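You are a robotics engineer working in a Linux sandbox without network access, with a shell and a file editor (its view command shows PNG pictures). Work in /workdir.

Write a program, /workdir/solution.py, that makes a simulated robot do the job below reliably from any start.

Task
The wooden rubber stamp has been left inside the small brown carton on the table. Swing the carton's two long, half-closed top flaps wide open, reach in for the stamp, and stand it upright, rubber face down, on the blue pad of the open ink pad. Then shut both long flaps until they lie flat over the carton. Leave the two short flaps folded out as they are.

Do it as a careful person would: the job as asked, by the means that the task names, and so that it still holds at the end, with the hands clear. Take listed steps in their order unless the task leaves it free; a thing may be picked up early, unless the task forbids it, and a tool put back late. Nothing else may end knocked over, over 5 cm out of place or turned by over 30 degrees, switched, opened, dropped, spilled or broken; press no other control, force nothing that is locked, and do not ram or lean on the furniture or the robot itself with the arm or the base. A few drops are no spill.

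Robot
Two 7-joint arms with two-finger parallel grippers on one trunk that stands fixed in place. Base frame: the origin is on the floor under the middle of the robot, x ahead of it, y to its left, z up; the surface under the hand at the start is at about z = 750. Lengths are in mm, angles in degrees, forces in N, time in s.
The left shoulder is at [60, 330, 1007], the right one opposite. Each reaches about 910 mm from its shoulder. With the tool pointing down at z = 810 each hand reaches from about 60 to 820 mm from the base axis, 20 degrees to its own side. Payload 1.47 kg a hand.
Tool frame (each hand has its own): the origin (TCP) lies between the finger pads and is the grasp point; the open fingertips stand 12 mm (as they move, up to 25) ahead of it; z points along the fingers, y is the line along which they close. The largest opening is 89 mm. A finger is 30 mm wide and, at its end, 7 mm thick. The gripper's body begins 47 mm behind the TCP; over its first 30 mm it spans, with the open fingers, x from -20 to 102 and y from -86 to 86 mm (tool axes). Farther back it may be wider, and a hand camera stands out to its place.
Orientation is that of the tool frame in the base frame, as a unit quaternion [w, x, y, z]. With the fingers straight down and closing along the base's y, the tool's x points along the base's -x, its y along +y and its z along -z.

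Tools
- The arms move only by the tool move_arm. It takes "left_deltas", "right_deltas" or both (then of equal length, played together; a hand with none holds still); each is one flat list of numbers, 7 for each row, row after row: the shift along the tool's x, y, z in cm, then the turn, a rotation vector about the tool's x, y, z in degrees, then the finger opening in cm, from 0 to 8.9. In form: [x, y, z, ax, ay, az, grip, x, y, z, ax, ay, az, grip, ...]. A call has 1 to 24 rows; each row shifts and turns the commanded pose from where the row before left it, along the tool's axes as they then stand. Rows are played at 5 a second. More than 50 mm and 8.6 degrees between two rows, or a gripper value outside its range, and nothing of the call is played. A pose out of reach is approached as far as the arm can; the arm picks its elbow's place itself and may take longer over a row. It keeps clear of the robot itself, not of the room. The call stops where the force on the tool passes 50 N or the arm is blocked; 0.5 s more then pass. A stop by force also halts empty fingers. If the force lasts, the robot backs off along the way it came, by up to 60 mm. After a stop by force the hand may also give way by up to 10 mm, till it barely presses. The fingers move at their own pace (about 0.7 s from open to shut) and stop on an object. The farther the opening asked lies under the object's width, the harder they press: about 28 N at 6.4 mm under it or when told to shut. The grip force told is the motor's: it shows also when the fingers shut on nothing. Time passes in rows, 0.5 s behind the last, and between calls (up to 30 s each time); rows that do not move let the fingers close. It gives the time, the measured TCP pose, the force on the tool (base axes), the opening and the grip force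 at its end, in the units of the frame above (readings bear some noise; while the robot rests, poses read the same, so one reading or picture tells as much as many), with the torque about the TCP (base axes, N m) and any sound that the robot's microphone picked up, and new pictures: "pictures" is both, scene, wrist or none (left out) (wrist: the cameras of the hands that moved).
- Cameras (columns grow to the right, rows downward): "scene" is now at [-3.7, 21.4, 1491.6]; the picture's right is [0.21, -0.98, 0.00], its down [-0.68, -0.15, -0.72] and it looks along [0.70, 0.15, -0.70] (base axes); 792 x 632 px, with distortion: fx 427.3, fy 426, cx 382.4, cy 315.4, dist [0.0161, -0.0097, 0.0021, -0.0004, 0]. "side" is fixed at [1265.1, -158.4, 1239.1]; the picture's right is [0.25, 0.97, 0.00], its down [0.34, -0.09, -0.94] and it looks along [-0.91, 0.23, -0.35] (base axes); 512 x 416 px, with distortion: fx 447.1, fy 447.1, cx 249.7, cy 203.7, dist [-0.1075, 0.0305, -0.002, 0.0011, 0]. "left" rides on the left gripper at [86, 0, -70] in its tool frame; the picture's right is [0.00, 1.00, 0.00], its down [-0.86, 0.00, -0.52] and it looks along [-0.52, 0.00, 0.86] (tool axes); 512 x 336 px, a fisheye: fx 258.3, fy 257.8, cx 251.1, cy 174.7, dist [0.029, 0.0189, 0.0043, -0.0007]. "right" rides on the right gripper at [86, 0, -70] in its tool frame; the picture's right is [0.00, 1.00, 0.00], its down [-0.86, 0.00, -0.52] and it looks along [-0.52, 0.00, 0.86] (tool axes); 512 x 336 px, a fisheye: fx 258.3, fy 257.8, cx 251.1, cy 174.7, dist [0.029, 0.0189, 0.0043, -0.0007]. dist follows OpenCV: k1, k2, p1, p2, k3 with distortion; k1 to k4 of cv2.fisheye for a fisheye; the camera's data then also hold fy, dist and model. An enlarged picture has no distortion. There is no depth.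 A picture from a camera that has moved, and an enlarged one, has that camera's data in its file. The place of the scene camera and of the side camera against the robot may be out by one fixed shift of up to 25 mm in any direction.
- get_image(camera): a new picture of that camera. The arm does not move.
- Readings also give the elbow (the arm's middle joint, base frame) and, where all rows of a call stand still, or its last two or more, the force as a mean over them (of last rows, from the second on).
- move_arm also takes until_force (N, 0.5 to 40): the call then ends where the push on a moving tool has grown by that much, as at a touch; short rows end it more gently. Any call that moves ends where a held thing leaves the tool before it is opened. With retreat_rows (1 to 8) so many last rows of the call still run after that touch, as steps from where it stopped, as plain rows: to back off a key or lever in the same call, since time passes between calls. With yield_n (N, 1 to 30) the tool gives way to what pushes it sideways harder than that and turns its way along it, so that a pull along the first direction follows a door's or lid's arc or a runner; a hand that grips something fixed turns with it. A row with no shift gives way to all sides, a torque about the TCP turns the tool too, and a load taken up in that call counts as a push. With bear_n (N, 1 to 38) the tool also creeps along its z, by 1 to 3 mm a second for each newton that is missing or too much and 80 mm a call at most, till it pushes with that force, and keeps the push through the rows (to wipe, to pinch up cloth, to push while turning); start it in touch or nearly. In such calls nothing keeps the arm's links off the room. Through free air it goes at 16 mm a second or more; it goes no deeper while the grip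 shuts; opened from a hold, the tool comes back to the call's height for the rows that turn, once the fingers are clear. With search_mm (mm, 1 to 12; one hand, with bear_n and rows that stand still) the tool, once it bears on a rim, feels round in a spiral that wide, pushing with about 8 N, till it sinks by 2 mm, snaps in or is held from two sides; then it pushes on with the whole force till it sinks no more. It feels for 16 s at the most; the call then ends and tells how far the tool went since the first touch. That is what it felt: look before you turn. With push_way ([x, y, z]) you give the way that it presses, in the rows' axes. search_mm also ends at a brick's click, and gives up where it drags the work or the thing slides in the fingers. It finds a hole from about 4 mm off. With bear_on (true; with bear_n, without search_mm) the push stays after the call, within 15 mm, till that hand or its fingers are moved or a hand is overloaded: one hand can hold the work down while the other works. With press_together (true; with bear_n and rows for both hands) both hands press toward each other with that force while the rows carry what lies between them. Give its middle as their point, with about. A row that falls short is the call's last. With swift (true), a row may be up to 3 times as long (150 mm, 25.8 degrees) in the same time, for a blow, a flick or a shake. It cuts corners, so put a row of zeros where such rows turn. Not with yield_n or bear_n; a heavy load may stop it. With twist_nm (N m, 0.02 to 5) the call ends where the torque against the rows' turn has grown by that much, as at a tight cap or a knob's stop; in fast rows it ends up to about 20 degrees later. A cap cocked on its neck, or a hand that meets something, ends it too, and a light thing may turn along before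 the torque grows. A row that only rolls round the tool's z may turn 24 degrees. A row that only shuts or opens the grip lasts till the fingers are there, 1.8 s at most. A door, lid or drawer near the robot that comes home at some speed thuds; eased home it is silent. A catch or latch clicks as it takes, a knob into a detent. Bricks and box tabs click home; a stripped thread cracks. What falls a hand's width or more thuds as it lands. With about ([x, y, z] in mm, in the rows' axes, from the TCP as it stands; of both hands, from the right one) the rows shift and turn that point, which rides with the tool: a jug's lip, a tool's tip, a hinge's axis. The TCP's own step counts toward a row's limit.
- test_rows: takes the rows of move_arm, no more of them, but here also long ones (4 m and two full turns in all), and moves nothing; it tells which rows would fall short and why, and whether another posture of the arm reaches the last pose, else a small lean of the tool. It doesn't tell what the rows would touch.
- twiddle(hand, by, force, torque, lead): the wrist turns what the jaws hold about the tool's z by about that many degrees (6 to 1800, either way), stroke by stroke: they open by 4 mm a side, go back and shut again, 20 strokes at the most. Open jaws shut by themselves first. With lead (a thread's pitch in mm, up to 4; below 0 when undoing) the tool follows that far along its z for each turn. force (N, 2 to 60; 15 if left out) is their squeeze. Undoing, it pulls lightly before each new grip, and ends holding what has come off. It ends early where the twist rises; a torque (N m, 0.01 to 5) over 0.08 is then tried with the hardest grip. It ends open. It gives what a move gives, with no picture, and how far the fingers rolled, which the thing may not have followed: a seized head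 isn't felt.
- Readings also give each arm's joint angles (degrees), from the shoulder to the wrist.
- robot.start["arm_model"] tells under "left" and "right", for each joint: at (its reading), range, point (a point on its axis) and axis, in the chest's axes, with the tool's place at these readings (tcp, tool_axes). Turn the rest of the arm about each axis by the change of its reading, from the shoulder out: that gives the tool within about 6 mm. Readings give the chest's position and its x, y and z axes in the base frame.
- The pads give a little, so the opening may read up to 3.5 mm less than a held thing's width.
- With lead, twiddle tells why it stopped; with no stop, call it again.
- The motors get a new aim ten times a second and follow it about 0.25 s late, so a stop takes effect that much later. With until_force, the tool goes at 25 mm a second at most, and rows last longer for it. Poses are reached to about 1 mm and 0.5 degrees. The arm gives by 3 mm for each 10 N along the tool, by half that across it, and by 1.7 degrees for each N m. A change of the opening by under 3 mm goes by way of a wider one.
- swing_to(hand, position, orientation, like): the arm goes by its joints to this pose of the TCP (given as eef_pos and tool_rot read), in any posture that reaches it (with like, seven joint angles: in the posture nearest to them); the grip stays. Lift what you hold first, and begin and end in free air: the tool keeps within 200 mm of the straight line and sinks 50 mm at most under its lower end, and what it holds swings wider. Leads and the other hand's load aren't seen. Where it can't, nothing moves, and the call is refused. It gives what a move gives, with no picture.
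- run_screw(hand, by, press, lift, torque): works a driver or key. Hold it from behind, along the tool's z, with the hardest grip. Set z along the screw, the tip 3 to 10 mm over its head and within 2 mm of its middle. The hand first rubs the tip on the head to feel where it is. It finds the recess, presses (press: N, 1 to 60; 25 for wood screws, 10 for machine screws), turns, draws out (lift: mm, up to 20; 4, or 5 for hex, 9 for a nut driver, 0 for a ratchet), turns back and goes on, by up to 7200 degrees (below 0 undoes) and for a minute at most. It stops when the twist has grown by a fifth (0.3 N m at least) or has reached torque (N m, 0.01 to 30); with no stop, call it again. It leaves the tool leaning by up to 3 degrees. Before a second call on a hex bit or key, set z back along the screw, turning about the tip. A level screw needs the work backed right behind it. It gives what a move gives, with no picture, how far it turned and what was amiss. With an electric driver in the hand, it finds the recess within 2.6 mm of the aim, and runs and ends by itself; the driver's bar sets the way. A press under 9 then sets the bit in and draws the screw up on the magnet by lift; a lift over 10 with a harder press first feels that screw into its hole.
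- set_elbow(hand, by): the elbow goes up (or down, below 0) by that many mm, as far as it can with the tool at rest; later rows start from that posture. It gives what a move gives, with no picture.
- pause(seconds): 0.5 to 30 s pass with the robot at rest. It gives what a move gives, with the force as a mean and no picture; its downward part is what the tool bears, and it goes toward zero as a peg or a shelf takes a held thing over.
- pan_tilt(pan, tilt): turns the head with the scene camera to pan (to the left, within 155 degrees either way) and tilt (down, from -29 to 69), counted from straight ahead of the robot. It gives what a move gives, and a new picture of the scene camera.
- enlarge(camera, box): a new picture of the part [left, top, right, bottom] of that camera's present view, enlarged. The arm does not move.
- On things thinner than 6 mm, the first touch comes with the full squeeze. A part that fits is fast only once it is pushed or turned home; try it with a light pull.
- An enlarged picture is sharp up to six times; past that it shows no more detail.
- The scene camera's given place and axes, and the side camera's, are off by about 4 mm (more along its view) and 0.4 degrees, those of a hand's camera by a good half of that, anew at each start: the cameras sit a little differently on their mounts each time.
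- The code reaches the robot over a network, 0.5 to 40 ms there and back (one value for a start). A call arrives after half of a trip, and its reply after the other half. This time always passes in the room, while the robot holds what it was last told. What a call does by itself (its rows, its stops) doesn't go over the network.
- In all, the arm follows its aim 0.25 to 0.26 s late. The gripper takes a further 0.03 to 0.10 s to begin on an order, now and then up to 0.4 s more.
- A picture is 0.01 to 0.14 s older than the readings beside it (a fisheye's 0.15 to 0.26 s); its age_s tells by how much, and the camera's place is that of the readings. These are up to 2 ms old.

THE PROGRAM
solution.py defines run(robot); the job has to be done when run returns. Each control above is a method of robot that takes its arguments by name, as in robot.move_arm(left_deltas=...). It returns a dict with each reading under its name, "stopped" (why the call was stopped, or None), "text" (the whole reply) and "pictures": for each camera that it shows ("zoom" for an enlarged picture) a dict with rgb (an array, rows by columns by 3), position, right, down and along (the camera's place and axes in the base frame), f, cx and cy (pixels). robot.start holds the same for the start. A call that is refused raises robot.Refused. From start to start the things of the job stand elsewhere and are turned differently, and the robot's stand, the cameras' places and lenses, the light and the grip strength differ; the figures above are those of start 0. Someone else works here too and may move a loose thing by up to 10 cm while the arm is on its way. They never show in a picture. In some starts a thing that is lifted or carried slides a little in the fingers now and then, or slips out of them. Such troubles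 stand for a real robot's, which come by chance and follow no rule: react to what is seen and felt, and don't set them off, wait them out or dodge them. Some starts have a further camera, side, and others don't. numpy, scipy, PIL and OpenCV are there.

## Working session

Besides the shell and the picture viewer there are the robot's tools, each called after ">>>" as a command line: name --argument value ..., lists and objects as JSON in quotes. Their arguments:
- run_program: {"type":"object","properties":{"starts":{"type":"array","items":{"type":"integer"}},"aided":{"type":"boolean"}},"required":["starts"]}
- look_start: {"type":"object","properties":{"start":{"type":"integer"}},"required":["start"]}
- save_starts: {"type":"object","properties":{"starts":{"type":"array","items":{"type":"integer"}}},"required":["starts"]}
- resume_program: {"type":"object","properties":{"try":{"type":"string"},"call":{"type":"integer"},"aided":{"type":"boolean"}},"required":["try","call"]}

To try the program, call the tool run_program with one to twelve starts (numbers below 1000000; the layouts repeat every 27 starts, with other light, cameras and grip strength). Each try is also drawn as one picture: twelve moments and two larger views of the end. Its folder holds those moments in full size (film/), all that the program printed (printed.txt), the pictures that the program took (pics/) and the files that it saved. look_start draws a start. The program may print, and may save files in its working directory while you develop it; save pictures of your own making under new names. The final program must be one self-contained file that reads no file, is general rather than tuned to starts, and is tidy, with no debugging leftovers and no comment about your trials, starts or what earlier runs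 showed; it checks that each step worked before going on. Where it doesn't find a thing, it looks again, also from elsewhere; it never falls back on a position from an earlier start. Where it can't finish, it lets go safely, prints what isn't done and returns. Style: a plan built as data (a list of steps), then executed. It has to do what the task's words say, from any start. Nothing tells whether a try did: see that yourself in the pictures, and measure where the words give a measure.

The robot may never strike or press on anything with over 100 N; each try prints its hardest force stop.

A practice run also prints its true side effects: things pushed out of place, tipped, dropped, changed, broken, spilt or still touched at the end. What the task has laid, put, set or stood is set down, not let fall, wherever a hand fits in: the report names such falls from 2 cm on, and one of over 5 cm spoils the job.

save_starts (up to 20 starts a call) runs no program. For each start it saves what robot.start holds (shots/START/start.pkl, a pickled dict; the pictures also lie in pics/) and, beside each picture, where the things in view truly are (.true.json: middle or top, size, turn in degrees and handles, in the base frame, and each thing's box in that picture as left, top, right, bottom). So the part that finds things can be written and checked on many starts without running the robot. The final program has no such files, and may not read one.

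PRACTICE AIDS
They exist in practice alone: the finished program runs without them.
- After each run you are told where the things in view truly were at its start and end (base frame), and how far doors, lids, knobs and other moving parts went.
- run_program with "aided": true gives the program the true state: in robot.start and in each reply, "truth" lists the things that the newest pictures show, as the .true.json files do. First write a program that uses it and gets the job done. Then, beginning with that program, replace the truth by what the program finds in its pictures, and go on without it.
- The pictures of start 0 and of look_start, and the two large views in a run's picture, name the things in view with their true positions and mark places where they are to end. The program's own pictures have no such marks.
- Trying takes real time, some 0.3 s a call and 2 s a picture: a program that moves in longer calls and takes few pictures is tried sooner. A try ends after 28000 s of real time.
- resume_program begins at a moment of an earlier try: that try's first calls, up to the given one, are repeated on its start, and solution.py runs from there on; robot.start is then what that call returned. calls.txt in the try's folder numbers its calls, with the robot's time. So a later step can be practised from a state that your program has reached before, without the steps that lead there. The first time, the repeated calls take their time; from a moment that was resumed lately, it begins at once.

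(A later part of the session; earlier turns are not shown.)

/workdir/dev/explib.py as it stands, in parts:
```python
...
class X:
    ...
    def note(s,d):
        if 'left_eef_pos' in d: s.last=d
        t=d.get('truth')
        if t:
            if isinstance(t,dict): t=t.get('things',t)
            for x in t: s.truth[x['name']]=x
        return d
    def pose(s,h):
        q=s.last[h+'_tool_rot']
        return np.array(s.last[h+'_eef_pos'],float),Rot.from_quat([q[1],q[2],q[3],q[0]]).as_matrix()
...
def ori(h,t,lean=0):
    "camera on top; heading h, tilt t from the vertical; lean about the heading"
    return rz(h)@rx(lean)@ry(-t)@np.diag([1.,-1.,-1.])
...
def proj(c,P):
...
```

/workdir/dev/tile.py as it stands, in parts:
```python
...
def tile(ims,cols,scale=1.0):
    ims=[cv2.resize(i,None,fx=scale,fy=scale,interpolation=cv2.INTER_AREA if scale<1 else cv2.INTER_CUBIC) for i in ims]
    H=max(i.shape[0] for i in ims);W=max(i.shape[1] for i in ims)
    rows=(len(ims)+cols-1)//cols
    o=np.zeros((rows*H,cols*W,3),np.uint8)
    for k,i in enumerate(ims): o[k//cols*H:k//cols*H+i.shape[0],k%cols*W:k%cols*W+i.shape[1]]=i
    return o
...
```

```bash
cd /workdir; python3 -c "
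import pickle,numpy as np,json,glob
np.set_printoptions(suppress=True)
for s in [8,35,62,15,42,16,43,18,45,22,49,1008,1015,500016,777]:
    d=pickle.load(open(f'shots/{s}/start.pkl','rb'))
    c=d['pictures']['scene']
    T={}
    for f in glob.glob(f'shots/{s}/pics/*.true.json'):
        for t in json.load(open(f))['things']: T[t['name']+('T' if 'top' in t else '')]=t
    print(s,s%27,np.round(d['left_joint angles']).astype(int),np.round(d['right_joint angles']).astype(int),d['right_eef_pos'],c['f'],T['ink padT']['top'],T['ink padT']['yaw'],T['rubber stamp']['centre'])
"
cat > dev/kin.py <<'E'
import pickle,numpy as np
from scipy.spatial.transform import Rotation as Rot
np.set_printoptions(precision=1,suppress=True)
d=pickle.load(open('shots/0/start.pkl','rb'))
def fk(m,q):
    R=np.eye(3);t=np.zeros(3);pts=[];axs=[]
    for a,p,dq in zip(m['axis'],m['point'],np.array(q)-m['at']):
        a=np.array(a)/np.linalg.norm(a);p=np.array(p)
        pts.append(R@p+t);axs.append(R@a)
        Q=Rot.from_rotvec(a*dq,degrees=True).as_matrix()
        t=t+R@(p-Q@p);R=R@Q
    return R@m['tcp']+t,R@np.array(m['tool_axes']).T,np.array(pts),np.array(axs)
for h in('left','right'):
    m=d['arm_model'][h]
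    p,R,pts,axs=fk(m,[0]*7); print(h,p,R,pts,axs,sep='\n')
    for q4 in (0,10,20,25,30,40,60,90,120,150,170,180):
        p,R,pts,axs=fk(m,[0,0,0,q4,0,0,0]); print(q4,round(np.linalg.norm(pts[4]-pts[0]),1),end='; ')
E
python3 dev/kin.py
```

```text
8 8 [  63  -28  -24  120  -11   86 -138] [-40 -14  -6 106  -2  88 134] [330.9, -624.9, 1123.2] 332.5 [708.0, 381.0, 764.0] 90.0 [650.0, -90.0, 790.0]
35 8 [  66  -20  -25   98   -8   99 -139] [  68  -35  -26  110  -15  102 -137] [333.9, -203.8, 1173.5] 397.8 [708.0, 381.0, 764.0] 90.0 [650.0, -90.0, 790.0]
62 8 [  59  -22  -21   99   -8  101 -141] [  67  -28  -25  102  -12  103 -139] [347.5, -180.3, 1194.0] 353.5 [708.0, 381.0, 764.0] 90.0 [650.0, -90.0, 790.0]
15 15 [  43  -13   -5  104   -1   89 -142] [  84  -37  -46  115  -26   92 -137] [408.1, -218.3, 1097.4] 368.8 [633.0, 96.0, 764.0] -85.0 [650.0, -90.0, 790.0]
42 15 [  68  -23  -26  103  -10   98 -138] [  70  -26  -28  104  -12  100 -137] [357.2, -160.2, 1176.0] 353.6 [633.0, 96.0, 764.0] -85.0 [650.0, -90.0, 790.0]
16 16 [  47  -21  -11  112   -4   88 -143] [  69  -35  -27  111  -15  101 -136] [336.8, -199.7, 1163.7] 415.0 [585.0, 77.0, 764.0] -19.0 [650.0, -90.0, 790.0]
43 16 [  53  -17  -14  114   -4   83 -140] [  69  -32  -27  111  -14   98 -136] [348.6, -178.2, 1153.4] 357.3 [585.0, 77.0, 764.0] -19.0 [650.0, -90.0, 790.0]
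18 18 [  44  -11   -6   97   -1   94 -141] [  76  -44  -38  114  -26  102 -139] [373.8, -272.8, 1138.1] 394.2 [475.0, 106.0, 764.0] -122.0 [600.0, -140.0, 790.0]
45 18 [  44  -10   -4  107   -1   83 -140] [  84  -38  -47  103  -27  103 -142] [416.4, -271.2, 1160.6] 337.3 [475.0, 106.0, 764.0] -122.0 [600.0, -140.0, 790.0]
22 22 [  34   -8    4   88    0  100 -142] [  87  -47  -48  114  -34  100 -137] [413.5, -281.5, 1108.0] 371.4 [556.0, 187.0, 764.0] 178.0 [600.0, -90.0, 790.0]
49 22 [  66  -24  -25  106  -10   96 -138] [  67  -32  -26  105  -14  104 -138] [338.9, -195.9, 1188.1] 378.3 [556.0, 187.0, 764.0] 178.0 [600.0, -90.0, 790.0]
1008 9 [  62  -23  -22  101   -9  100 -140] [  69  -32  -27  111  -14   97 -136] [348.6, -178.3, 1151.6] 355.1 [742.0, 135.0, 764.0] 62.0 [600.0, -40.0, 790.0]
1015 16 [  47  -21  -11  116   -4   85 -143] [  70  -29  -27  105  -13  100 -137] [351.9, -171.4, 1174.7] 367.2 [585.0, 77.0, 764.0] -19.0 [650.0, -90.0, 790.0]
500016 3 [  54  -23  -17  100   -7  102 -143] [  62  -31  -24  118  -12   92 -139] [349.9, -176.1, 1120.9] 426.3 [736.0, 177.0, 764.0] 116.0 [650.0, -40.0, 790.0]
777 21 [  67  -24  -26  100  -10  102 -139] [  70  -28  -28  109  -13   96 -136] [356.4, -162.4, 1153.7] 342.0 [682.0, 162.0, 764.0] -86.0 [650.0, -40.0, 790.0]
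left
[-41.  329.9 882.2]
[[-1.  0. -0.]
 [-0. -1. -0.]
 [-0. -0.  1.]]
[[ 60.  330.    0. ]
 [ 60.  330.    0. ]
 [ 60.  330.  293. ]
 [112.5 330.  293. ]
 [ 34.9 329.9 635.4]
 [ 34.9 329.9 635.4]
 [-41.1 329.9 732.4]]
[[ 0.  0. -1.]
 [ 0.  1.  0.]
 [ 0. -0. -1.]
 [-0.  1.  0.]
 [ 0.  0. -1.]
 [-0.  1.  0.]
 [ 0.  0. -1.]]
0 635.9; 10 644.7; 20 648.6; 25 648.7; 30 647.5; 40 641.6; 60 615.3; 90 541.6; 120 431.4; 150 293.0; 170 190.9; 180 139.2; right
[ -41.2 -330.   882.3]
[[-1. -0. -0.]
 [ 0. -1.  0.]
 [-0.  0.  1.]]
[[  60.  -330.     0. ]
 [  60.  -330.     0. ]
 [  60.  -330.   293.1]
 [ 112.5 -330.   293. ]
 [  34.9 -330.   635.5]
 [  34.9 -330.   635.5]
 [ -41.1 -330.   732.5]]
[[ 0.  0.  1.]
 [ 0.  1.  0.]
 [-0. -0.  1.]
 [ 0.  1. -0.]
 [-0. -0.  1.]
 [ 0.  1. -0.]
 [-0.  0.  1.]]
0 636.0; 10 644.8; 20 648.6; 25 648.7; 30 647.6; 40 641.7; 60 615.4; 90 541.6; 120 431.4; 150 293.0; 170 190.8; 180 139.1; 
```

```bash
cd /workdir; P=runs/004_start1/pics; cat $P/030_left.json; echo; cat $P/031_zoom.json; echo; cat $P/032_left.json; echo; cat $P/033_zoom.json; echo
cat > dev/e5.py <<'E'
def run(robot):
    x=X(robot); f=open('log.txt','w')
    def say(t,d):
        print('---',t,file=f); print(d['text'] if isinstance(d,dict) else d,file=f); f.flush()
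    def quat(R):
        q=Rot.from_matrix(R).as_quat(); return [float(q[3]),*map(float,q[:3])]
    for h,s in(('left',1),('right',-1)):
        try:
            d=x.note(robot.swing_to(hand=h,position=[430.,s*260.,1100.],orientation=quat(ori(-s*15,30)),like=[20,-35,-5,135,-10,50,10]))
            say('swing',d)
        except robot.Refused as e: say('refused',str(e))
    rows=[0,0,30,0,0,0,5, 30,0,0,0,0,0,5, 0,0,0,0,0,170,5]
    d=robot.test_rows(left_deltas=rows); say('test',d); say('keys',str(list(d.keys())))
    d=robot.test_rows(left_deltas=[0,0,3,0,0,0,5]); say('test',d); say('keys',str(d))
    d=robot.test_rows(left_deltas=[0,0,0,0,0,170,5]*2); say('test',d)
    d=robot.enlarge(camera='left',box=[300,20,500,150]); say('zoom',str({k:(v.shape if k=='rgb' else v) for k,v in d['pictures']['zoom'].items()}))
    d=robot.enlarge(camera='left',box=[100,20,400,320]); say('zoom',str({k:(v.shape if k=='rgb' else v) for k,v in d['pictures']['zoom'].items()}))
    d=robot.enlarge(camera='scene',box=[300,220,500,420]); say('zoom',str({k:(v.shape if k=='rgb' else v) for k,v in d['pictures']['zoom'].items()}))
    d=robot.get_image(camera='left'); say('img',str({k:(v.shape if k=='rgb' else v) for k,v in d['pictures']['left'].items()})+str(list(d)))
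    # accuracy of tracking the commanded pose
    p,R=x.pose('left'); 
    for tgt in([500,100,1050],[600,100,1000],[600,200,1000],[500,200,1100],[430,260,1100]):
        dp=np.array(tgt)-p; n=int(np.ceil(np.linalg.norm(dp)/40))
        d=x.note(robot.move_arm(left_deltas=[*map(float,R.T@dp/10/n),0,0,0,5]*n,pictures='none')); p=np.array(tgt,float)
        e1=x.pose('left')[0]-p
        d=x.note(robot.move_arm(left_deltas=[0,0,0,0,0,0,5]*2,pictures='none'))
        say('err',f"{e1} {x.pose('left')[0]-p} {Rot.from_matrix(R.T@x.pose('left')[1]).as_rotvec(degrees=True)}")
    d=x.note(robot.pan_tilt(pan=5,tilt=50)); say('pan',str(list(d)))
E
cat dev/explib.py dev/e5.py > solution.py
```

```text
{"position": [590.7, -41.1, 1126.1], "right": [0.0041, -1.0, -0.0055], "down": [-0.9976, -0.0037, -0.069], "along": [0.069, 0.0057, -0.9976], "f": 258.3, "cx": 251.1, "cy": 174.7, "fy": 257.8, "dist": [0.029, 0.0189, 0.0043, -0.0007], "model": "fisheye", "age_s": 0.216}
{"position": [590.2, -41.8, 1125.9], "right": [0.0023, -1.0, -0.0054], "down": [-0.9976, -0.0018, -0.069], "along": [0.069, 0.0056, -0.9976], "f": 990.7, "cx": 243.9, "cy": 258.7, "age_s": 0.207}
{"position": [539.9, -39.2, 1015.2], "right": [0.0004, -0.9998, 0.0218], "down": [-0.9966, -0.0022, -0.0822], "along": [0.0822, -0.0218, -0.9964], "f": 258.3, "cx": 251.1, "cy": 174.7, "fy": 257.8, "dist": [0.029, 0.0189, 0.0043, -0.0007], "model": "fisheye", "age_s": 0.228}
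{"position": [539.9, -39.1, 1015.2], "right": [0.0006, -0.9998, 0.0227], "down": [-0.9966, -0.0024, -0.082], "along": [0.082, -0.0226, -0.9964], "f": 678.6, "cx": 243.3, "cy": 440.2, "age_s": 0.231}
```

>>> run_program --starts '[8]' --aided true

```text
start 8: the program ran to its end; ended at 21 s after 20 calls; force stops 0; side effects: none; picture: runs/008_start8/film.png
truly, at the start (base frame, mm): small carton front flap middle [650.0, -149.0, 911.0], turned to 42.0 degrees (shut 0.0, open 170.0); small carton back flap middle [650.0, -31.0, 911.0], turned to 42.0 degrees (shut 0.0, open 170.0); rubber stamp middle [650.0, -90.0, 790.0], turned -90.0 degrees; ink pad top [708.0, 381.0, 764.0], turned 90.0 degrees; small carton left flap middle [485.0, -90.0, 880.0], turned to 170.0 degrees (shut 0.0, open 170.0); wire nippers middle [420.0, 235.0, 754.0], turned -94.0 degrees; blue nipper grip middle [454.0, 230.0, 754.0], turned to 22.0 degrees (shut 22.0, open 0.0); notebook middle [453.0, 457.0, 903.0], turned -87.0 degrees; notebook middle [448.0, 455.0, 896.0], turned -86.0 degrees; top blue notebook cover middle [456.0, 463.0, 912.0], turned to -0.0 degrees (shut 0.0, open 178.0); notebook middle [451.0, 450.0, 890.0], turned -86.0 degrees; notebook middle [456.0, 461.0, 909.0], turned -86.0 degrees; notebook middle [451.0, 448.0, 883.0], turned -85.0 degrees; notebook middle [452.0, 445.0, 877.0], turned -85.0 degrees; notebook middle [453.0, 444.0, 870.0], turned -86.0 degrees; notebook middle [451.0, 440.0, 864.0], turned -86.0 degrees
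truly, at the end (base frame, mm): small carton front flap middle [650.0, -149.0, 911.0], turned to 42.0 degrees (shut 0.0, open 170.0); small carton back flap middle [650.0, -31.0, 911.0], turned to 42.0 degrees (shut 0.0, open 170.0); rubber stamp middle [650.0, -90.0, 790.0], turned -90.0 degrees; ink pad top [708.0, 381.0, 764.0], turned 90.0 degrees; top blue notebook cover middle [456.0, 463.0, 912.0], turned to -0.0 degrees (shut 0.0, open 178.0); notebook middle [456.0, 461.0, 909.0], turned -86.0 degrees; notebook middle [453.0, 457.0, 903.0], turned -87.0 degrees; notebook middle [448.0, 455.0, 896.0], turned -86.0 degrees; small carton left flap middle [485.0, -90.0, 880.0], turned to 170.0 degrees (shut 0.0, open 170.0); notebook middle [451.0, 450.0, 890.0], turned -86.0 degrees; notebook middle [451.0, 448.0, 883.0], turned -85.0 degrees; notebook middle [452.0, 445.0, 877.0], turned -85.0 degrees; notebook middle [453.0, 444.0, 870.0], turned -86.0 degrees; notebook middle [451.0, 440.0, 864.0], turned -86.0 degrees; notebook middle [453.0, 439.0, 857.0], turned -85.0 degrees; notebook middle [450.0, 434.0, 851.0], turned -85.0 degrees
truly, parts that move: small carton front flap turns from 0 (shut) to 170 (open) degrees: 42 at the start, 42 to 42 on the way, 42 at the end; small carton back flap turns from 0 (shut) to 170 (open) degrees: 42 at the start, 42 to 42 on the way, 42 at the end; small carton left flap turns from 0 (shut) to 170 (open) degrees: 170 at the start, 170 to 170 on the way, 170 at the end; blue nipper grip turns from 22 (shut) to 0 (open) degrees: 22 at the start, 22 to 22 on the way, 22 at the end; top blue notebook cover turns from 0 (shut) to 178 (open) degrees: -0 at the start, -0 to -0 on the way, -0 at the end; small carton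 right flap turns from 0 (shut) to 170 (open) degrees: 170 at the start, 170 to 170 on the way, 170 at the end
```

```bash
cd /workdir; grep -v -e torque -e _force -e chest -e elbow -e gripper_width -e 'head pan' runs/008_start8/log.txt | cut -c1-700
```

```text
--- swing
clock: 3.5
left_eef_pos: [430.1, 260.4, 1099.9]
left_tool_rot: [0.032, 0.958, -0.125, 0.256]
left_joint angles: [21.3, -44.0, -8.9, 142.7, -7.0, 51.0, 1.3]
right_eef_pos: [331.0, -624.9, 1123.2]
right_tool_rot: [0.0, 0.0, 1.0, 0.0]
right_joint angles: [-39.9, -14.2, -6.4, 106.0, -1.6, 88.1, 134.0]
--- swing
clock: 6.8
left_eef_pos: [430.0, 260.1, 1100.0]
left_tool_rot: [0.032, 0.958, -0.126, 0.256]
left_joint angles: [21.3, -43.9, -8.9, 142.7, -7.0, 51.0, 1.3]
right_eef_pos: [429.9, -259.6, 1100.3]
right_tool_rot: [-0.035, 0.958, 0.127, 0.256]
right_joint angles: [21.4, -43.9, -9.0, 142.6, -6.7, 51.1, 0.9]
--- test
every row is in reach
--- keys
['stopped', 'text', 'every row is in reach', 'truth', 'pictures']
--- test
every row is in reach
--- keys
{'stopped': None, 'text': 'every row is in reach', 'every row is in reach': '', 'truth': [{'name': 'small carton front flap', 'centre': [650.0, -149.0, 911.0], 'handles': [[650.0, -125.0, 935.0]], 'moves': 'turns', 'axis': [1.0, 0.0, 0.0], 'pivot': [650.0, -180.0, 880.0], 'now': 42.0, 'shut_open': [0.0, 170.0]}, {'name': 'small carton back flap', 'centre': [650.0, -31.0, 911.0], 'handles': [[650.0, -55.0, 935.0]], 'moves': 'turns', 'axis': [-1.0, 0.0, 0.0], 'pivot': [650.0, 0.0, 880.0], 'now': 42.0, 'shut_open': [0.0, 170.0]}, {'name': 'rubber stamp', 'centre': [650.0, -90.0, 790.0], 'size': [62.0, 32.0, 72.0], 'yaw': -90.0, 'tilt': 0, 'foot_top_z': [754.0, 826.0], 'handles': [[650.0, -90.0,
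--- test
left hand would fall short: row 2 (row 2: joint 7 at its end (1 is at the shoulder); short by 0.0 mm and 109.0 degrees; another posture of the arm reaches the last pose)
--- zoom
{'position': array([ 468.4,  249.6, 1203.7]), 'right': array([-0.3, -1. , -0. ]), 'down': array([-1. ,  0.3,  0. ]), 'along': array([-0.,  0., -1.]), 'f': 378.9, 'cx': -72.9, 'cy': 456.3, 'age_s': 0.214, 'rgb': (512, 512, 3)}
--- zoom
{'position': array([ 468.3,  249.5, 1203.7]), 'right': array([-0.3, -1. , -0. ]), 'down': array([-1. ,  0.3,  0. ]), 'along': array([-0.,  0., -1.]), 'f': 349.2, 'cx': 258.2, 'cy': 265.8, 'age_s': 0.188, 'rgb': (512, 512, 3)}
--- zoom
{'position': array([  -4.3,   27.3, 1492.9]), 'right': array([ 0.3, -1. ,  0. ]), 'down': array([-0.7, -0.2, -0.7]), 'along': array([ 0.7,  0.2, -0.7]), 'f': 1049.8, 'cx': 340.4, 'cy': 302.2, 'age_s': 0.045, 'rgb': (632, 792, 3)}
--- img
{'position': array([ 468.4,  249.5, 1203.7]), 'right': array([-0.3, -1. , -0. ]), 'down': array([-1. ,  0.3,  0. ]), 'along': array([-0.,  0., -1.]), 'f': 258.3, 'cx': 251.1, 'cy': 174.7, 'fy': 257.8, 'dist': array([ 0.,  0.,  0., -0.]), 'model': 'fisheye', 'age_s': 0.194, 'rgb': (336, 512, 3)}['stopped', 'text', 'taken', 'truth', 'pictures']
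--- err
[-1.5  0.6  0.7] [-1.1 -0.5 -0.2] [0. 0. 0.]
--- err
[ 1.5 -0.7  0.9] [ 1.2 -0.4  0.4] [0. 0. 0.]
--- err
[ 0.5 -1.4  0.8] [ 0.8 -1.4  0.9] [0. 0. 0.]
--- err
[ 0.  -1.   1.1] [ 0.4 -1.1  0.7] [0. 0. 0.]
--- err
[-0.8 -0.6 -1. ] [-0.5 -0.9 -1.1] [0. 0. 0.]
--- pan
```

```bash
cd /workdir; cat > dev/col.py <<'E'
import pickle,sys,cv2,numpy as np,json,glob
sys.path.insert(0,'dev')
from explib import *
np.set_printoptions(precision=2,suppress=True,linewidth=200)
def truth(s):
    T={}
    for f in glob.glob(f'shots/{s}/pics/*.true.json'):
        for t in json.load(open(f))['things']: T[t['name']+('T' if 'top' in t else '')]=t
    return T
if __name__=='__main__':
  rows={}
  for s in sorted(map(int,[p.split('/')[1] for p in glob.glob('shots/*')])):
    d=pickle.load(open(f'shots/{s}/start.pkl','rb')); T=truth(s)
    c=np.array(T['rubber stamp']['centre'])
    for n,p in d['pictures'].items():
        im=cv2.GaussianBlur(p['rgb'].astype(np.float32),(0,0),1)
        def samp(P):
            u=proj(p,np.array(P,float)).round().astype(int)
            ok=(u[:,0]>=0)&(u[:,0]<im.shape[1])&(u[:,1]>=0)&(u[:,1]<im.shape[0])
            if ok.sum()==0: return np.full(3,np.nan)
            v=np.log(im[u[ok,1],u[ok,0]]+4); v=np.median(v,0)
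            return np.array([v[0]-v[1],v[2]-v[1],np.exp(v.max())])
        g=np.array([[x,y,750] for x in range(-250,0,20) for y in range(-350,300,20)])+[c[0],c[1],0]
        fl=np.array([[-165+a,b,92] for a in(-15,0,15) for b in(-50,-20,20,50)])+c
        pad=np.array([[a,b,0] for a in(-10,0,10) for b in(-10,0,10)])+T['ink padT']['top']
        rows.setdefault(n,[]).append(np.r_[samp(g),samp(fl),samp(pad)])
  for n,r in rows.items():
    r=np.array(r); print(n,'cloth(rg,bg,v) card pad')
    print(np.nanpercentile(r,[0,10,50,90,100],axis=0))
E
python3 dev/col.py
```

```text
scene cloth(rg,bg,v) card pad
[[  0.63   0.03 136.91   0.18  -0.52 115.36  -0.42  -0.09  50.43]
 [  0.69   0.08 147.53   0.2   -0.48 127.59  -0.4    0.43  86.86]
 [  0.72   0.13 165.39   0.23  -0.42 146.42  -0.35   0.5  108.47]
 [  0.78   0.2  190.33   0.28  -0.38 172.66  -0.27   0.56 132.86]
 [  0.81   0.2  210.54   0.33  -0.35 194.41   0.01   0.58 143.97]]
right cloth(rg,bg,v) card pad
[[  0.55  -0.03 139.69   0.17  -0.53 124.36  -0.43  -0.15  33.37]
 [  0.57   0.02 154.37   0.19  -0.46 139.11  -0.4    0.22  65.45]
 [  0.62   0.06 175.25   0.23  -0.42 152.15  -0.35   0.51 122.52]
 [  0.7    0.14 199.01   0.27  -0.36 181.84  -0.17   0.56 148.2 ]
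 [  0.76   0.22 223.52   0.35  -0.31 205.89   0.3    0.62 163.61]]
left cloth(rg,bg,v) card pad
[[  0.57  -0.03 139.41   0.16  -0.52 124.28  -0.44  -0.05  30.04]
 [  0.61   0.01 154.18   0.19  -0.48 136.62  -0.4    0.43  94.  ]
 [  0.65   0.08 178.46   0.22  -0.42 162.39  -0.34   0.51 126.82]
 [  0.71   0.14 208.92   0.27  -0.37 187.84  -0.28   0.56 151.01]
 [  0.73   0.16 223.14   0.3   -0.35 209.86   0.39   0.57 178.17]]
side cloth(rg,bg,v) card pad
[[  0.38  -0.16 107.8    0.14  -0.47 103.52  -0.45  -0.24  79.  ]
 [  0.52  -0.04 138.     0.2   -0.45 131.    -0.39   0.45 102.76]
 [  0.6    0.02 155.29   0.23  -0.42 148.46  -0.35   0.5  127.93]
 [  0.69   0.11 183.95   0.27  -0.37 165.24  -0.3    0.56 143.24]
 [  0.7    0.2  201.38   0.29  -0.34 182.12   0.2    0.57 170.82]]
```

```bash
mkdir -p /workdir/dev/src; cd /workdir/dev/src; cat > 1_shapes.py <<'E'
"""Open the carton, stand its rubber stamp on the ink pad, and shut the carton again.

Lengths are in mm and angles in degrees. A pose is a 4 x 4 matrix in the base frame. A box is
the 4 x 4 matrix that maps the cube [-1, 1]^3 onto it. The plan is the list PLAN at the end.
"""
from dataclasses import dataclass, replace
from functools import cached_property, partial
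from itertools import product
from typing import Callable

import cv2
import numpy as np
from scipy import ndimage
from scipy.spatial.transform import Rotation


class Snag(Exception):
    """An attempt went wrong in a way that a fresh look and another attempt may mend."""


# ---------------------------------------------------------------------------------------------
# Geometry

UP = np.array([0.0, 0.0, 1.0])
CORNERS = np.array(list(product((-1.0, 1.0), repeat=3)))
NO_BOXES = np.zeros((0, 4, 4))


def spin(axis, angle):
    """The poses that are turned by the given angles about a coordinate axis."""
    angle = np.radians(np.asarray(angle, float))
    i, j = {"x": (1, 2), "y": (2, 0), "z": (0, 1)}[axis]
    poses = np.tile(np.eye(4), angle.shape + (1, 1))
    poses[..., i, i] = poses[..., j, j] = np.cos(angle)
    poses[..., j, i] = np.sin(angle)
    poses[..., i, j] = -np.sin(angle)
    return poses


def shift(x, y, z):
    """The poses that are shifted by the given lengths."""
    offset = np.stack(np.broadcast_arrays(x, y, z), -1)
    poses = np.tile(np.eye(4), offset.shape[:-1] + (1, 1))
    poses[..., :3, 3] = offset
    return poses


def place_of(poses):
    return poses[..., :3, 3]


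def moved(poses, offset):
    """The poses shifted along the base axes."""
    return shift(*np.moveaxis(np.asarray(offset, float), -1, 0)) @ poses


def carry(poses, points):
    """The points (n, 3), given in each of the poses' own axes, in the base frame."""
    return points @ np.swapaxes(poses[..., :3, :3], -1, -2) + poses[..., None, :3, 3]


def unit(vectors):
    return vectors / np.maximum(np.linalg.norm(vectors, axis=-1, keepdims=True), 1e-9)


def heading_of(vectors):
    return np.degrees(np.arctan2(vectors[..., 1], vectors[..., 0]))


def wrap(angle, period=360.0):
    return (angle + period / 2) % period - period / 2


def difference(a, b):
    """The shift (base axes) and the turn (a's axes) that lead from pose a to pose b."""
    turn = Rotation.from_matrix(a[:3, :3].T @ b[:3, :3]).as_rotvec(degrees=True)
    return place_of(b) - place_of(a), turn


def subdivide(path, stride, twist):
    """The poses along a path, after its first, no more than stride and twist apart."""
    poses = []
    for a, b in zip(path, path[1:]):
        offset, turn = difference(a, b)
        count = max(1, int(np.ceil(max(np.linalg.norm(offset) / stride,
                                       np.linalg.norm(turn) / twist))))
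        for share in np.arange(1, count + 1) / count:
            pose = moved(a, offset * share)
            pose[:3, :3] = a[:3, :3] @ Rotation.from_rotvec(turn * share, degrees=True).as_matrix()
            poses.append(pose)
    return np.array(poses)


def box(xs, ys, zs):
    """The box with these limits along the three axes."""
    limits = np.array([xs, ys, zs], float)
    return shift(*limits.mean(1)) @ np.diag([*np.ptp(limits, axis=1) / 2, 1.0])


def separation(a, b):
    """How far apart two equally long lists of boxes are at least; negative where they overlap."""
    edges_a, edges_b = np.swapaxes(a[:, :3, :3], 1, 2), np.swapaxes(b[:, :3, :3], 1, 2)
    crossed = np.cross(unit(edges_a)[:, :, None], unit(edges_b)[:, None]).reshape(-1, 9, 3)
    crossed = np.where(np.linalg.norm(crossed, axis=-1, keepdims=True) < 1e-3, UP, crossed)
    axes = unit(np.concatenate([edges_a, edges_b, crossed], 1))
    between = np.abs(axes @ (place_of(a) - place_of(b))[..., None])[..., 0]
    spans = np.abs(axes @ a[:, :3, :3]).sum(-1) + np.abs(axes @ b[:, :3, :3]).sum(-1)
    return (between - spans).max(1)


# ---------------------------------------------------------------------------------------------
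# The shapes of the things and of the hand

TABLE = 750.0
LEFT, RIGHT = 1, -1
HANDS = {LEFT: "left", RIGHT: "right"}

CARTON_LENGTH, CARTON_WIDTH, CARTON_HEIGHT, CARD = 250.0, 180.0, 130.0, 4.0
FLAP_DEPTH, SHORT_FLAP_DEPTH, FLAP_LIMIT = 88.0, 80.0, 170.0
RIM = TABLE + CARTON_HEIGHT
LONG_FLAP = box((-CARTON_LENGTH / 2, CARTON_LENGTH / 2), (-FLAP_DEPTH, 0), (0, CARD))
FLAP_INDEX = {LEFT: -2, RIGHT: -1}

# The stamp's own axes: the origin in the middle of the rubber face, x along it, z up the handle.
STAMP_BLOCK = box((-31, 31), (-15, 15), (3, 19))
STAMP_FACE = box((-28, 28), (-12.5, 12.5), (0, 3))
KNOB_HEIGHT, KNOB_RADIUS = 56.0, 16.0
STAMP_BOXES = np.array([STAMP_BLOCK, STAMP_FACE, box((-14, 14), (-14, 14), (19, 71))])
POSTURES = {
    "upright": np.eye(4),
    "on its side": shift(0, 0, 15.3) @ spin("x", 89),
    "on its end": shift(0, 0, 35.8) @ spin("y", 112),
}

# The ink pad's own axes: the origin in the middle of the blue top, x along it.
PAD_HALF = np.array([48.0, 29.0])
PAD_TOP = TABLE + 14.0
PAD_CASE = box((-55, 55), (-36, 36), (TABLE - PAD_TOP, 0))


def hinge_frame(side):
    """A long flap's hinge in the carton's axes, with x along it and y pointing outward."""
    return spin("z", 90 - 90 * side) @ shift(0, CARTON_WIDTH / 2, CARTON_HEIGHT)


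def carton_body():
    """The floor, the walls and the folded-out short flaps in the carton's axes."""
    u, v = CARTON_LENGTH / 2, CARTON_WIDTH / 2
    long_wall = box((-u, u), (v - CARD, v), (0, CARTON_HEIGHT))
    short_wall = box((u - CARD, u), (-v, v), (0, CARTON_HEIGHT - 5))
    short_flap = (shift(u, 0, CARTON_HEIGHT - 5) @ spin("y", FLAP_LIMIT)
                  @ box((-SHORT_FLAP_DEPTH, 0), (CARD - v, v - CARD), (0, CARD)))
    half = np.array([long_wall, short_wall, short_flap])
    return np.array([box((-u, u), (-v, v), (0, CARD)), *half, *spin("z", 180) @ half])


CARTON_BODY = carton_body()


def carton_boxes(values):
    """The boxes of cartons given as rows of x, y, yaw and the left and right flap's angle."""
    x, y, yaw, left, right = np.moveaxis(np.asarray(values, float), -1, 0)
    frame = (shift(x, y, TABLE) @ spin("z", yaw))[..., None, :, :]
    flaps = np.stack([hinge_frame(side) @ spin("x", -angle) @ LONG_FLAP
                      for side, angle in ((LEFT, left), (RIGHT, right))], -3)
    return np.concatenate([frame @ CARTON_BODY, frame @ flaps], -3)


@dataclass(frozen=True)
class Carton:
    """Where the carton stands, and how far its long flaps are open (0 is shut)."""
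    x: float
    y: float
    yaw: float
    left: float
    right: float

    @property
    def values(self):
        return np.array([self.x, self.y, self.yaw, self.left, self.right])

    @property
    def frame(self):
        return shift(self.x, self.y, TABLE) @ spin("z", self.yaw)

    @property
    def boxes(self):
        return carton_boxes(self.values)

    def angle(self, side):
        return getattr(self, HANDS[side])

    def with_angle(self, side, angle):
        return replace(self, **{HANDS[side]: angle})

    def flap_frame(self, side, angle):
        """Axes in which the flap lies along -y from its hinge, with z out of its outer face."""
        return self.frame @ hinge_frame(side) @ spin("x", -angle)

    def covers(self, points, margin=0.0):
        """Which points lie over the carton's floor, widened by the margin."""
        local = carry(np.linalg.inv(self.frame), points)
        return (np.abs(local[..., :2]) < np.array([CARTON_LENGTH, CARTON_WIDTH]) / 2 + margin).all(-1)


WIDEST = 89.0
FINGER_BOXES = 4


def hand_boxes(opening):
    """The hand in the tool's axes: pads and fingers first, then linkage, body, camera, wrist."""
    def at_opening(values):
        return np.interp(opening, (0, 35, 55, WIDEST), values)

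    inner, tip = opening / 2, at_opening((25, 25, 22.5, 12))
    knuckle_y, knuckle_z = at_opening((52, 68, 76, 87)), at_opening((-38, -47, -54, -68))
    halves = [box((-16, 16), (inner, inner + 7), (tip - 41, tip)),
              box((-11, 11), (inner + 6, inner + 14), (tip - 41, tip - 10)),
              box((-14, 14), (inner, (inner + 16 + knuckle_y) / 2), (-60, tip - 42)),
              box((-8, 8), (inner, knuckle_y), (-95, (tip - 46 + knuckle_z) / 2))]
    return np.array([*(spin("z", turn) @ half for half in halves for turn in (0, 180)),
                     box((-23, 30), (-53, 53), (-85, -47)),
                     box((-39, 39), (-53, 53), (-160, -85)),
                     box((-57, -33), (-14, 14), (-121, -82)),
                     box((30, 85), (-7, 7), (-130, -88)),
                     box((72, 111), (-15, 15), (-101, -66)),
                     box((-48, 48), (-48, 48), (-295, -160))])


def tool_turn(heading, tilt):
    """The tool leaning from straight down toward a heading; above 0 the camera is on top."""
    return spin("z", heading) @ spin("y", -np.asarray(tilt, float)) @ spin("x", 180)


E
cat > 3_planning.py <<'E'
# ---------------------------------------------------------------------------------------------
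# Planning: where the hand has room, and how to push a flap and hold the stamp

SHOULDER = np.array([60.0, 330.0, 1007.0])
WRIST_BEHIND, WRIST_ASIDE, LONGEST_REACH, SHORTEST_REACH = 247.0, 76.0, 632.0, 215.0
AMPLE = 25.0
GRASP_OPENING = 52.0


@dataclass(frozen=True)
class Room:
    """What the hand must keep off: modelled boxes, and the heights of all else on the table."""
    boxes: np.ndarray
    heights: HeightMap

    def clearance(self, tools, parts):
        """The free space, up to AMPLE, round the parts (boxes in tool axes) at each tool pose."""
        placed = tools[:, None] @ parts
        corners = carry(placed, CORNERS)
        free = (corners[..., 2] - self.heights.at(corners)).min((1, 2)).clip(None, AMPLE)
        low, high = corners.min(2), corners.max(2)
        for obstacle in self.boxes:
            bounds = carry(obstacle, CORNERS)
            near = ((low < bounds.max(0) + AMPLE) & (high > bounds.min(0) - AMPLE)).all(-1)
            pose, part = np.nonzero(near & (free > 0)[:, None])
            others = np.broadcast_to(obstacle, (len(pose), 4, 4))
            np.minimum.at(free, pose, separation(placed[pose, part], others))
        return free


def crowding(clearance, least=3.0):
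    """The cost of having only so much free space."""
    return np.where(clearance < least, np.inf, ((18 - clearance).clip(0) / 8) ** 2)


def strain(side, tools):
    """The cost to an arm of taking these tool poses; infinite where they are out of reach."""
    along = tools[..., :3, 2]
    arm = place_of(tools) - WRIST_BEHIND * along - SHOULDER * (1, side, 1)
    ahead = (arm * along).sum(-1)
    aside = np.linalg.norm(arm - ahead[..., None] * along, axis=-1) - WRIST_ASIDE
    reach = np.hypot(ahead, aside)
    askew = wrap(heading_of(tools[..., :3, 0] + along) - heading_of(arm))
    cost = ((reach - 570).clip(0) / 30) ** 2 + ((330 - reach).clip(0) / 70) ** 2 + (askew / 75) ** 2
    return np.where((reach > LONGEST_REACH) | (reach < SHORTEST_REACH), np.inf, cost)


@dataclass(frozen=True)
class Push:
    """A way to swing a flap with shut fingers: from hover, through entry, along the arc."""
    cost: float
    side: int
    hover: np.ndarray
    entry: np.ndarray
    arc: np.ndarray


def finger_points():
    """Points along the edges of the shut fingers, in the tool's axes."""
    edges = [(x, y, z) for x, y in product((-1, 1), repeat=2) for z in np.linspace(-1, 1, 30)]
    return carry(hand_boxes(0)[:FINGER_BOXES], np.array(edges)).reshape(-1, 3)


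def touching(carton, flap, angle, turn, station, opening):
    """The tool pose, with the given turn, at which the fingers touch a flap near its free edge."""
    frame = carton.flap_frame(flap, angle)
    points = carry(turn, finger_points()) @ frame[:3, :3]
    overlap = np.interp(angle, (42, 90), (15, 28)) if opening else 26.0
    innermost = points[:, 1].max()
    depth = points[points[:, 1] > innermost - overlap, 2]
    local = (station * flap, overlap - FLAP_DEPTH - innermost,
             -depth.max() if opening else CARD - depth.min())
    return moved(turn, carry(frame, np.array([local]))[0])


def plan_push(carton, flap, goal, room):
    """The best way to swing a flap to the goal angle; the room must not hold that flap."""
    start = carton.angle(flap)
    opening = goal > start
    if opening:
        stances = [(0, 35), (0, 25), (0, 45), (25, 35), (-25, 35), (60 * flap, 55), (90 * flap, 55)]
        stations = (-10, -55)
    else:
        stances = [(-heading * flap, tilt) for tilt in (55, 62) for heading in (60, 45, 75, 90)]
        stations = (-15, -60, 30, 70)
    angles = np.linspace(start, goal, 2 + int(abs(goal - start) / 12))
    parts, pushes = hand_boxes(0), []
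    for (rank, stance), (place, station) in product(enumerate(stances), enumerate(stations)):
        turn = tool_turn(carton.yaw + stance[0], stance[1])
        arc = np.array([touching(carton, flap, angle, turn, station, opening) for angle in angles])
        length, along = carton.frame[:3, 0], turn[:3, 2]
        across = unit(np.cross(length, along))
        outward = carton.flap_frame(flap, start)[:3, 2]
        entry = moved(arc[0], 9 * across * np.sign(across @ outward) * (-1 if opening else 1))
        hover = moved(entry, -70 * along)
        tools = np.concatenate([subdivide([hover, entry], 20, 90), arc[angles > 15]])
        flaps = carton.flap_frame(flap, angles) @ LONG_FLAP
        behind = (arc[:, None] @ parts[FINGER_BOXES:]).reshape(-1, 4, 4)
        off_flap = separation(behind, np.repeat(flaps, len(parts) - FINGER_BOXES, 0)).min()
        cost = (0.3 * rank + 0.3 * place + crowding(room.clearance(tools, parts).min())
                + (0 if off_flap > 0 else np.inf))
        pushes += [Push(cost + strain(side, tools).max() + (side != flap), side, hover, entry, arc)
                   for side in HANDS]
    best = min(pushes, key=lambda push: push.cost)
    if not np.isfinite(best.cost):
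        raise Snag(f"no hand has room to swing the {HANDS[flap]} flap")
    return best


# The ways to hold the knob, in the stamp's axes: the fingers always close square to the handle.
HOLDS = np.array([tool_turn(heading, tilt) for heading in range(0, 360, 10)
                  for tilt in (-75, -60, -45, -30, -15, 0, 15, 30, 40, 50, 60, 70)])


def knob_of(stamp):
    return place_of(stamp @ shift(0, 0, KNOB_HEIGHT))


def holds_on(stamp):
    """The tool poses of all holds on a resting stamp, raised where the pads would touch ground."""
    tools = stamp @ shift(0, 0, KNOB_HEIGHT) @ HOLDS @ shift(0, 0, -6)
    ground = carry(stamp @ STAMP_BOXES[:2], CORNERS)[..., 2].min()
    pads = carry(tools[:, None] @ hand_boxes(2 * KNOB_RADIUS)[:2], CORNERS)
    lift = (ground + 3.5 - pads[..., 2].min((1, 2))).clip(0, 13)
    return moved(tools, lift[:, None] * UP)


def ways_out(tools):
    """For each tool pose two ways off a stamp, of three poses each: straight up, or back first."""
    back = -unit(tools[:, :3, 2] * (1, 1, 0))
    up = np.broadcast_to(UP, back.shape)
    offsets = np.array([[45 * up, 100 * up, 150 * up],
                        [50 * back + 15 * up, 105 * back + 18 * up, 110 * back + 90 * up]])
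    return moved(tools[:, None, None], np.moveaxis(offsets, 2, 0))


def rate_holds(stamps, tools, room):
    """For tool poses at resting stamps: each hand's cost, and which way out suits each pose."""
    stamps = np.broadcast_to(stamps, tools.shape)
    tilt = np.degrees(np.arccos((-tools[:, 2, 2]).clip(-1, 1)))
    camera_below = (-tools[:, 2, 0]).clip(0)
    cost = ((tilt - 28) / 30) ** 2 + 3 * camera_below + (4 * tools[:, 2, 1]) ** 2
    ways = ways_out(tools)
    strains = {side: np.maximum(strain(side, tools)[:, None], strain(side, ways[:, :, -1]))
               for side in HANDS}
    worth = np.flatnonzero((tilt < 75) & np.isfinite(np.minimum(*strains.values())).any(1))
    parts = hand_boxes(GRASP_OPENING)
    free = np.zeros((len(tools), 2))
    free[worth] = room.clearance(tools[worth], parts)[:, None]
    for way, step in product(range(2), range(3)):
        worth = np.flatnonzero(free[:, way] > 0)
        passing = ways[worth, way, step]
        carried = moved(stamps[worth], place_of(passing) - place_of(tools[worth]))
        free[worth, way] = np.min([free[worth, way], room.clearance(passing, parts),
                                   room.clearance(carried, STAMP_BOXES) + 6], 0)
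    totals = {side: cost[:, None] + crowding(free) + strains[side] + (0, 1) for side in HANDS}
    return ({side: total.min(1) for side, total in totals.items()},
            {side: total.argmin(1) for side, total in totals.items()})


def hold_costs(stamp, room):
    """The cost of every hold on a resting stamp, with one row for each hand."""
    return np.array(list(rate_holds(stamp, holds_on(stamp), room)[0].values()))


def pad_stands(pad):
    """The stamp's possible poses on the pad, and the cost of each for being askew."""
    askew = np.array([0, 10, -10, 18, -18] * 2)
    return pad @ spin("z", askew + np.repeat([0, 180], 5)), (askew / 10) ** 2


class Route:
    """The places to put the stamp next: on the pad, or on a free spot to take a new hold there."""
    REGRIP = 9.0

    def __init__(self, pad, spot, room):
        self.room, self.spot = room, spot
        self.stands, self.askew = pad_stands(pad)

    @cached_property
    def finishing(self):
        """The cost of each hold for standing the stamp on the pad."""
        return np.min([hold_costs(stand, self.room) + askew
                       for stand, askew in zip(self.stands, self.askew)], 0)

    @cached_property
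    def rests(self):
        """The poses on the free spot, what each costs from there on, and its holds' costs."""
        turns = shift(*self.spot, TABLE) @ spin("z", np.arange(0, 360, 30))
        poses = np.concatenate([turns @ POSTURES[name] for name in ("upright", "on its side")])
        holds = np.array([hold_costs(pose, self.room) for pose in poses])
        onward = self.REGRIP + (holds + self.finishing).min((1, 2))
        twice = (holds[:, None] + holds[None]).min((2, 3)) + onward + self.REGRIP
        return poses, np.minimum(onward, twice.min(1)), holds

    def take(self, stamp):
        """The hand, the tool pose and the way out with which to pick the stamp up."""
        tools = holds_on(stamp)
        costs, ways = rate_holds(stamp, tools, self.room)
        picking = np.array(list(costs.values()))
        total = picking + self.finishing
        if total.min() > picking.min() + self.REGRIP and self.spot is not None:
            _, onward, holds = self.rests
            total = np.minimum(total, picking + (holds + onward[:, None, None]).min(0))
        if not np.isfinite(total.min()):
            raise Snag("no hand has room to take the stamp to the pad")
        row, hold = np.unravel_index(total.argmin(), total.shape)
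        side = list(HANDS)[row]
        return side, tools[hold], ways_out(tools[[hold]])[0, ways[side][hold]]

    def put(self, side, held):
        """The stamp's pose, the tool pose and the way in for a stamp held so in the tool's axes."""
        def best_of(stamps, onward):
            tools = stamps @ np.linalg.inv(held)
            costs, ways = rate_holds(stamps, tools, self.room)
            k = (costs[side] + onward).argmin()
            return costs[side][k] + onward[k], stamps[k], tools[k], ways_out(tools)[k, ways[side][k]]

        options = [best_of(self.stands, self.askew)]
        if options[0][0] > self.REGRIP and self.spot is not None:
            options.append(best_of(*self.rests[:2]))
        cost, *best = min(options, key=lambda option: option[0])
        if not np.isfinite(cost):
            raise Snag("there is no room to put the stamp down as it is held")
        return best


E
cat > 4_robot.py <<'E'
# ---------------------------------------------------------------------------------------------
# The robot

MOST_ROWS = 24
EASY_JOINTS = (20, -40, -8, 138, -7, 50)
EASY_WRIST = np.array([370.0, 300.0, 1320.0])
LOOKING_DOWN = 31.0


class Arms:
    """Moves the hands to poses in the base frame and keeps their latest readings."""

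    def __init__(self, robot):
        self.robot, self.readings = robot, robot.start
        self.aims = {side: self.pose(side) for side in HANDS}
        self.openings = {side: WIDEST for side in HANDS}

    def pose(self, side):
        w, x, y, z = self.readings[f"{HANDS[side]}_tool_rot"]
        pose = shift(*self.readings[f"{HANDS[side]}_eef_pos"])
        pose[:3, :3] = Rotation.from_quat([x, y, z, w]).as_matrix()
        return pose

    def width(self, side):
        return self.readings[f"{HANDS[side]}_gripper_width"]

    def boxes(self):
        """Both hands as they stand."""
        return np.concatenate([self.pose(side) @ hand_boxes(self.width(side)) for side in HANDS])

    def _rows(self, side, poses):
        rows = []
        for a, b in zip(poses, poses[1:]):
            offset, turn = difference(a, b)
            rows += [*offset @ a[:3, :3] / 10, *turn, self.openings[side] / 10]
        return {f"{HANDS[side]}_deltas": [float(value) for value in rows]}

    def reaches(self, side, path):
        """Whether the arm can follow the path from its present posture."""
        picks = np.unique(np.linspace(0, len(path) - 1, MOST_ROWS).round().astype(int))
        rows = self._rows(side, [self.aims[side], *np.array(path)[picks]])
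        return "short" not in self.robot.test_rows(**rows)["text"]

    def follow(self, side, path, stride=40.0, **options):
        """Moves along the path and settles. Returns why the hand stopped early, or None."""
        poses = subdivide([self.aims[side], *path, path[-1]], stride, min(8.0, stride / 2))
        for first in range(0, len(poses), MOST_ROWS):
            part = [self.aims[side], *poses[first:first + MOST_ROWS]]
            self.readings = self.robot.move_arm(**self._rows(side, part), pictures="none", **options)
            offset, turn = map(np.linalg.norm, difference(part[-1], self.pose(side)))
            trouble = self.readings["stopped"]
            if not trouble and (offset > 6 or turn > 3):
                trouble = "the hand fell short of its aim"
            self.aims[side] = self.pose(side) if trouble else part[-1]
            if trouble:
                return trouble
        return None

    def move(self, side, path, stride=40.0, **options):
        trouble = self.follow(side, path, stride, **options)
        if trouble:
            raise Snag(trouble)

    def grip(self, side, opening):
        """Opens or shuts the fingers where the hand stands."""
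        if opening != self.openings[side]:
            self.openings[side] = opening
            self.follow(side, [self.aims[side]])

    def swing(self, side, turn, roll=0.0):
        """Brings the arm into an easy posture high over the table, with the tool so turned."""
        x, y, z, w = Rotation.from_matrix(turn[:3, :3]).as_quat()
        position = EASY_WRIST * (1, side, 1) + WRIST_BEHIND * turn[:3, 2]
        self.readings = self.robot.swing_to(
            hand=HANDS[side], position=position.tolist(),
            orientation=[float(value) for value in (w, x, y, z)], like=[*EASY_JOINTS, roll])
        self.aims[side] = self.pose(side)
        if self.readings["stopped"]:
            raise Snag(self.readings["stopped"])

    def _crossing(self, side, target, room, parts):
        """The lowest path to the target that rises, passes over all in its way, and sinks."""
        start = self.aims[side]
        for level in np.arange(min(start[2, 3], target[2, 3]), RIM + 320, 15):
            ends = [moved(pose, max(0, level - pose[2, 3]) * UP) for pose in (start, target)]
            if room.clearance(subdivide(ends, 15, 8), parts).min() >= 18:
                return [*ends, target]
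        raise Snag("there is no free way for the hand")

    def travel(self, side, target, room, load=NO_BOXES, then=()):
        """Goes through free air to the target, in a posture that can also do the path 'then'."""
        parts = np.concatenate([hand_boxes(self.width(side)), load])
        for roll in (0.0, 140.0, -140.0, None):
            path = self._crossing(side, target, room, parts)
            if self.reaches(side, [*path, *then]):
                return self.move(side, path)
            if roll is None:
                raise Snag(f"the {HANDS[side]} arm can't reach there")
            start = self.aims[side]
            easy = moved(start, EASY_WRIST * (1, side, 1) + WRIST_BEHIND * start[:3, 2]
                         - place_of(start))
            self.follow(side, self._crossing(side, easy, room, parts))
            if self.aims[side][2, 3] < RIM + 160:
                raise Snag(f"the {HANDS[side]} arm can't rise to change its posture")
            self.swing(side, target, roll)


class Cameras:
    """Takes pictures, and works out where a hand must be for its camera to see a place."""

    def __init__(self, robot, arms):
        self.robot, self.arms = robot, arms
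        self.first = {name: View(picture, arms.boxes())
                      for name, picture in robot.start["pictures"].items()}
        self.mounts = {side: np.linalg.inv(arms.pose(side)) @ self.first[name].pose
                       for side, name in HANDS.items()}

    def wide(self, name):
        return View(self.robot.get_image(camera=name)["pictures"][name], self.arms.boxes())

    def from_head(self, pan, tilt):
        return View(self.robot.pan_tilt(pan=pan, tilt=tilt)["pictures"]["scene"], self.arms.boxes())

    def close_up(self, side, points):
        """An enlarged picture of the part of a hand camera's view that holds the points."""
        lens = self.first[HANDS[side]]
        here = self.arms.pose(side) @ self.mounts[side]
        pixels = lens.project(carry(lens.pose @ np.linalg.inv(here), points.reshape(-1, 3)))
        low = pixels.min(0).clip(0, lens.size - 60)
        high = pixels.max(0).clip(low + 60, lens.size)
        reply = self.robot.enlarge(camera=HANDS[side], box=[int(v) for v in (*low, *high)])
        return View(reply["pictures"]["zoom"], self.arms.boxes())

    def tool_for(self, side, eye, target, heading=0.0):
        """The tool pose that puts the camera at the eye, looking at the target."""
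        along = unit(np.asarray(target, float) - eye)
        right = unit(np.cross(along, spin("z", heading)[:3, 0]))
        camera = shift(*eye)
        camera[:3, :3] = np.column_stack([right, np.cross(along, right), along])
        return camera @ np.linalg.inv(self.mounts[side])


E
```

```text
(no output)
```

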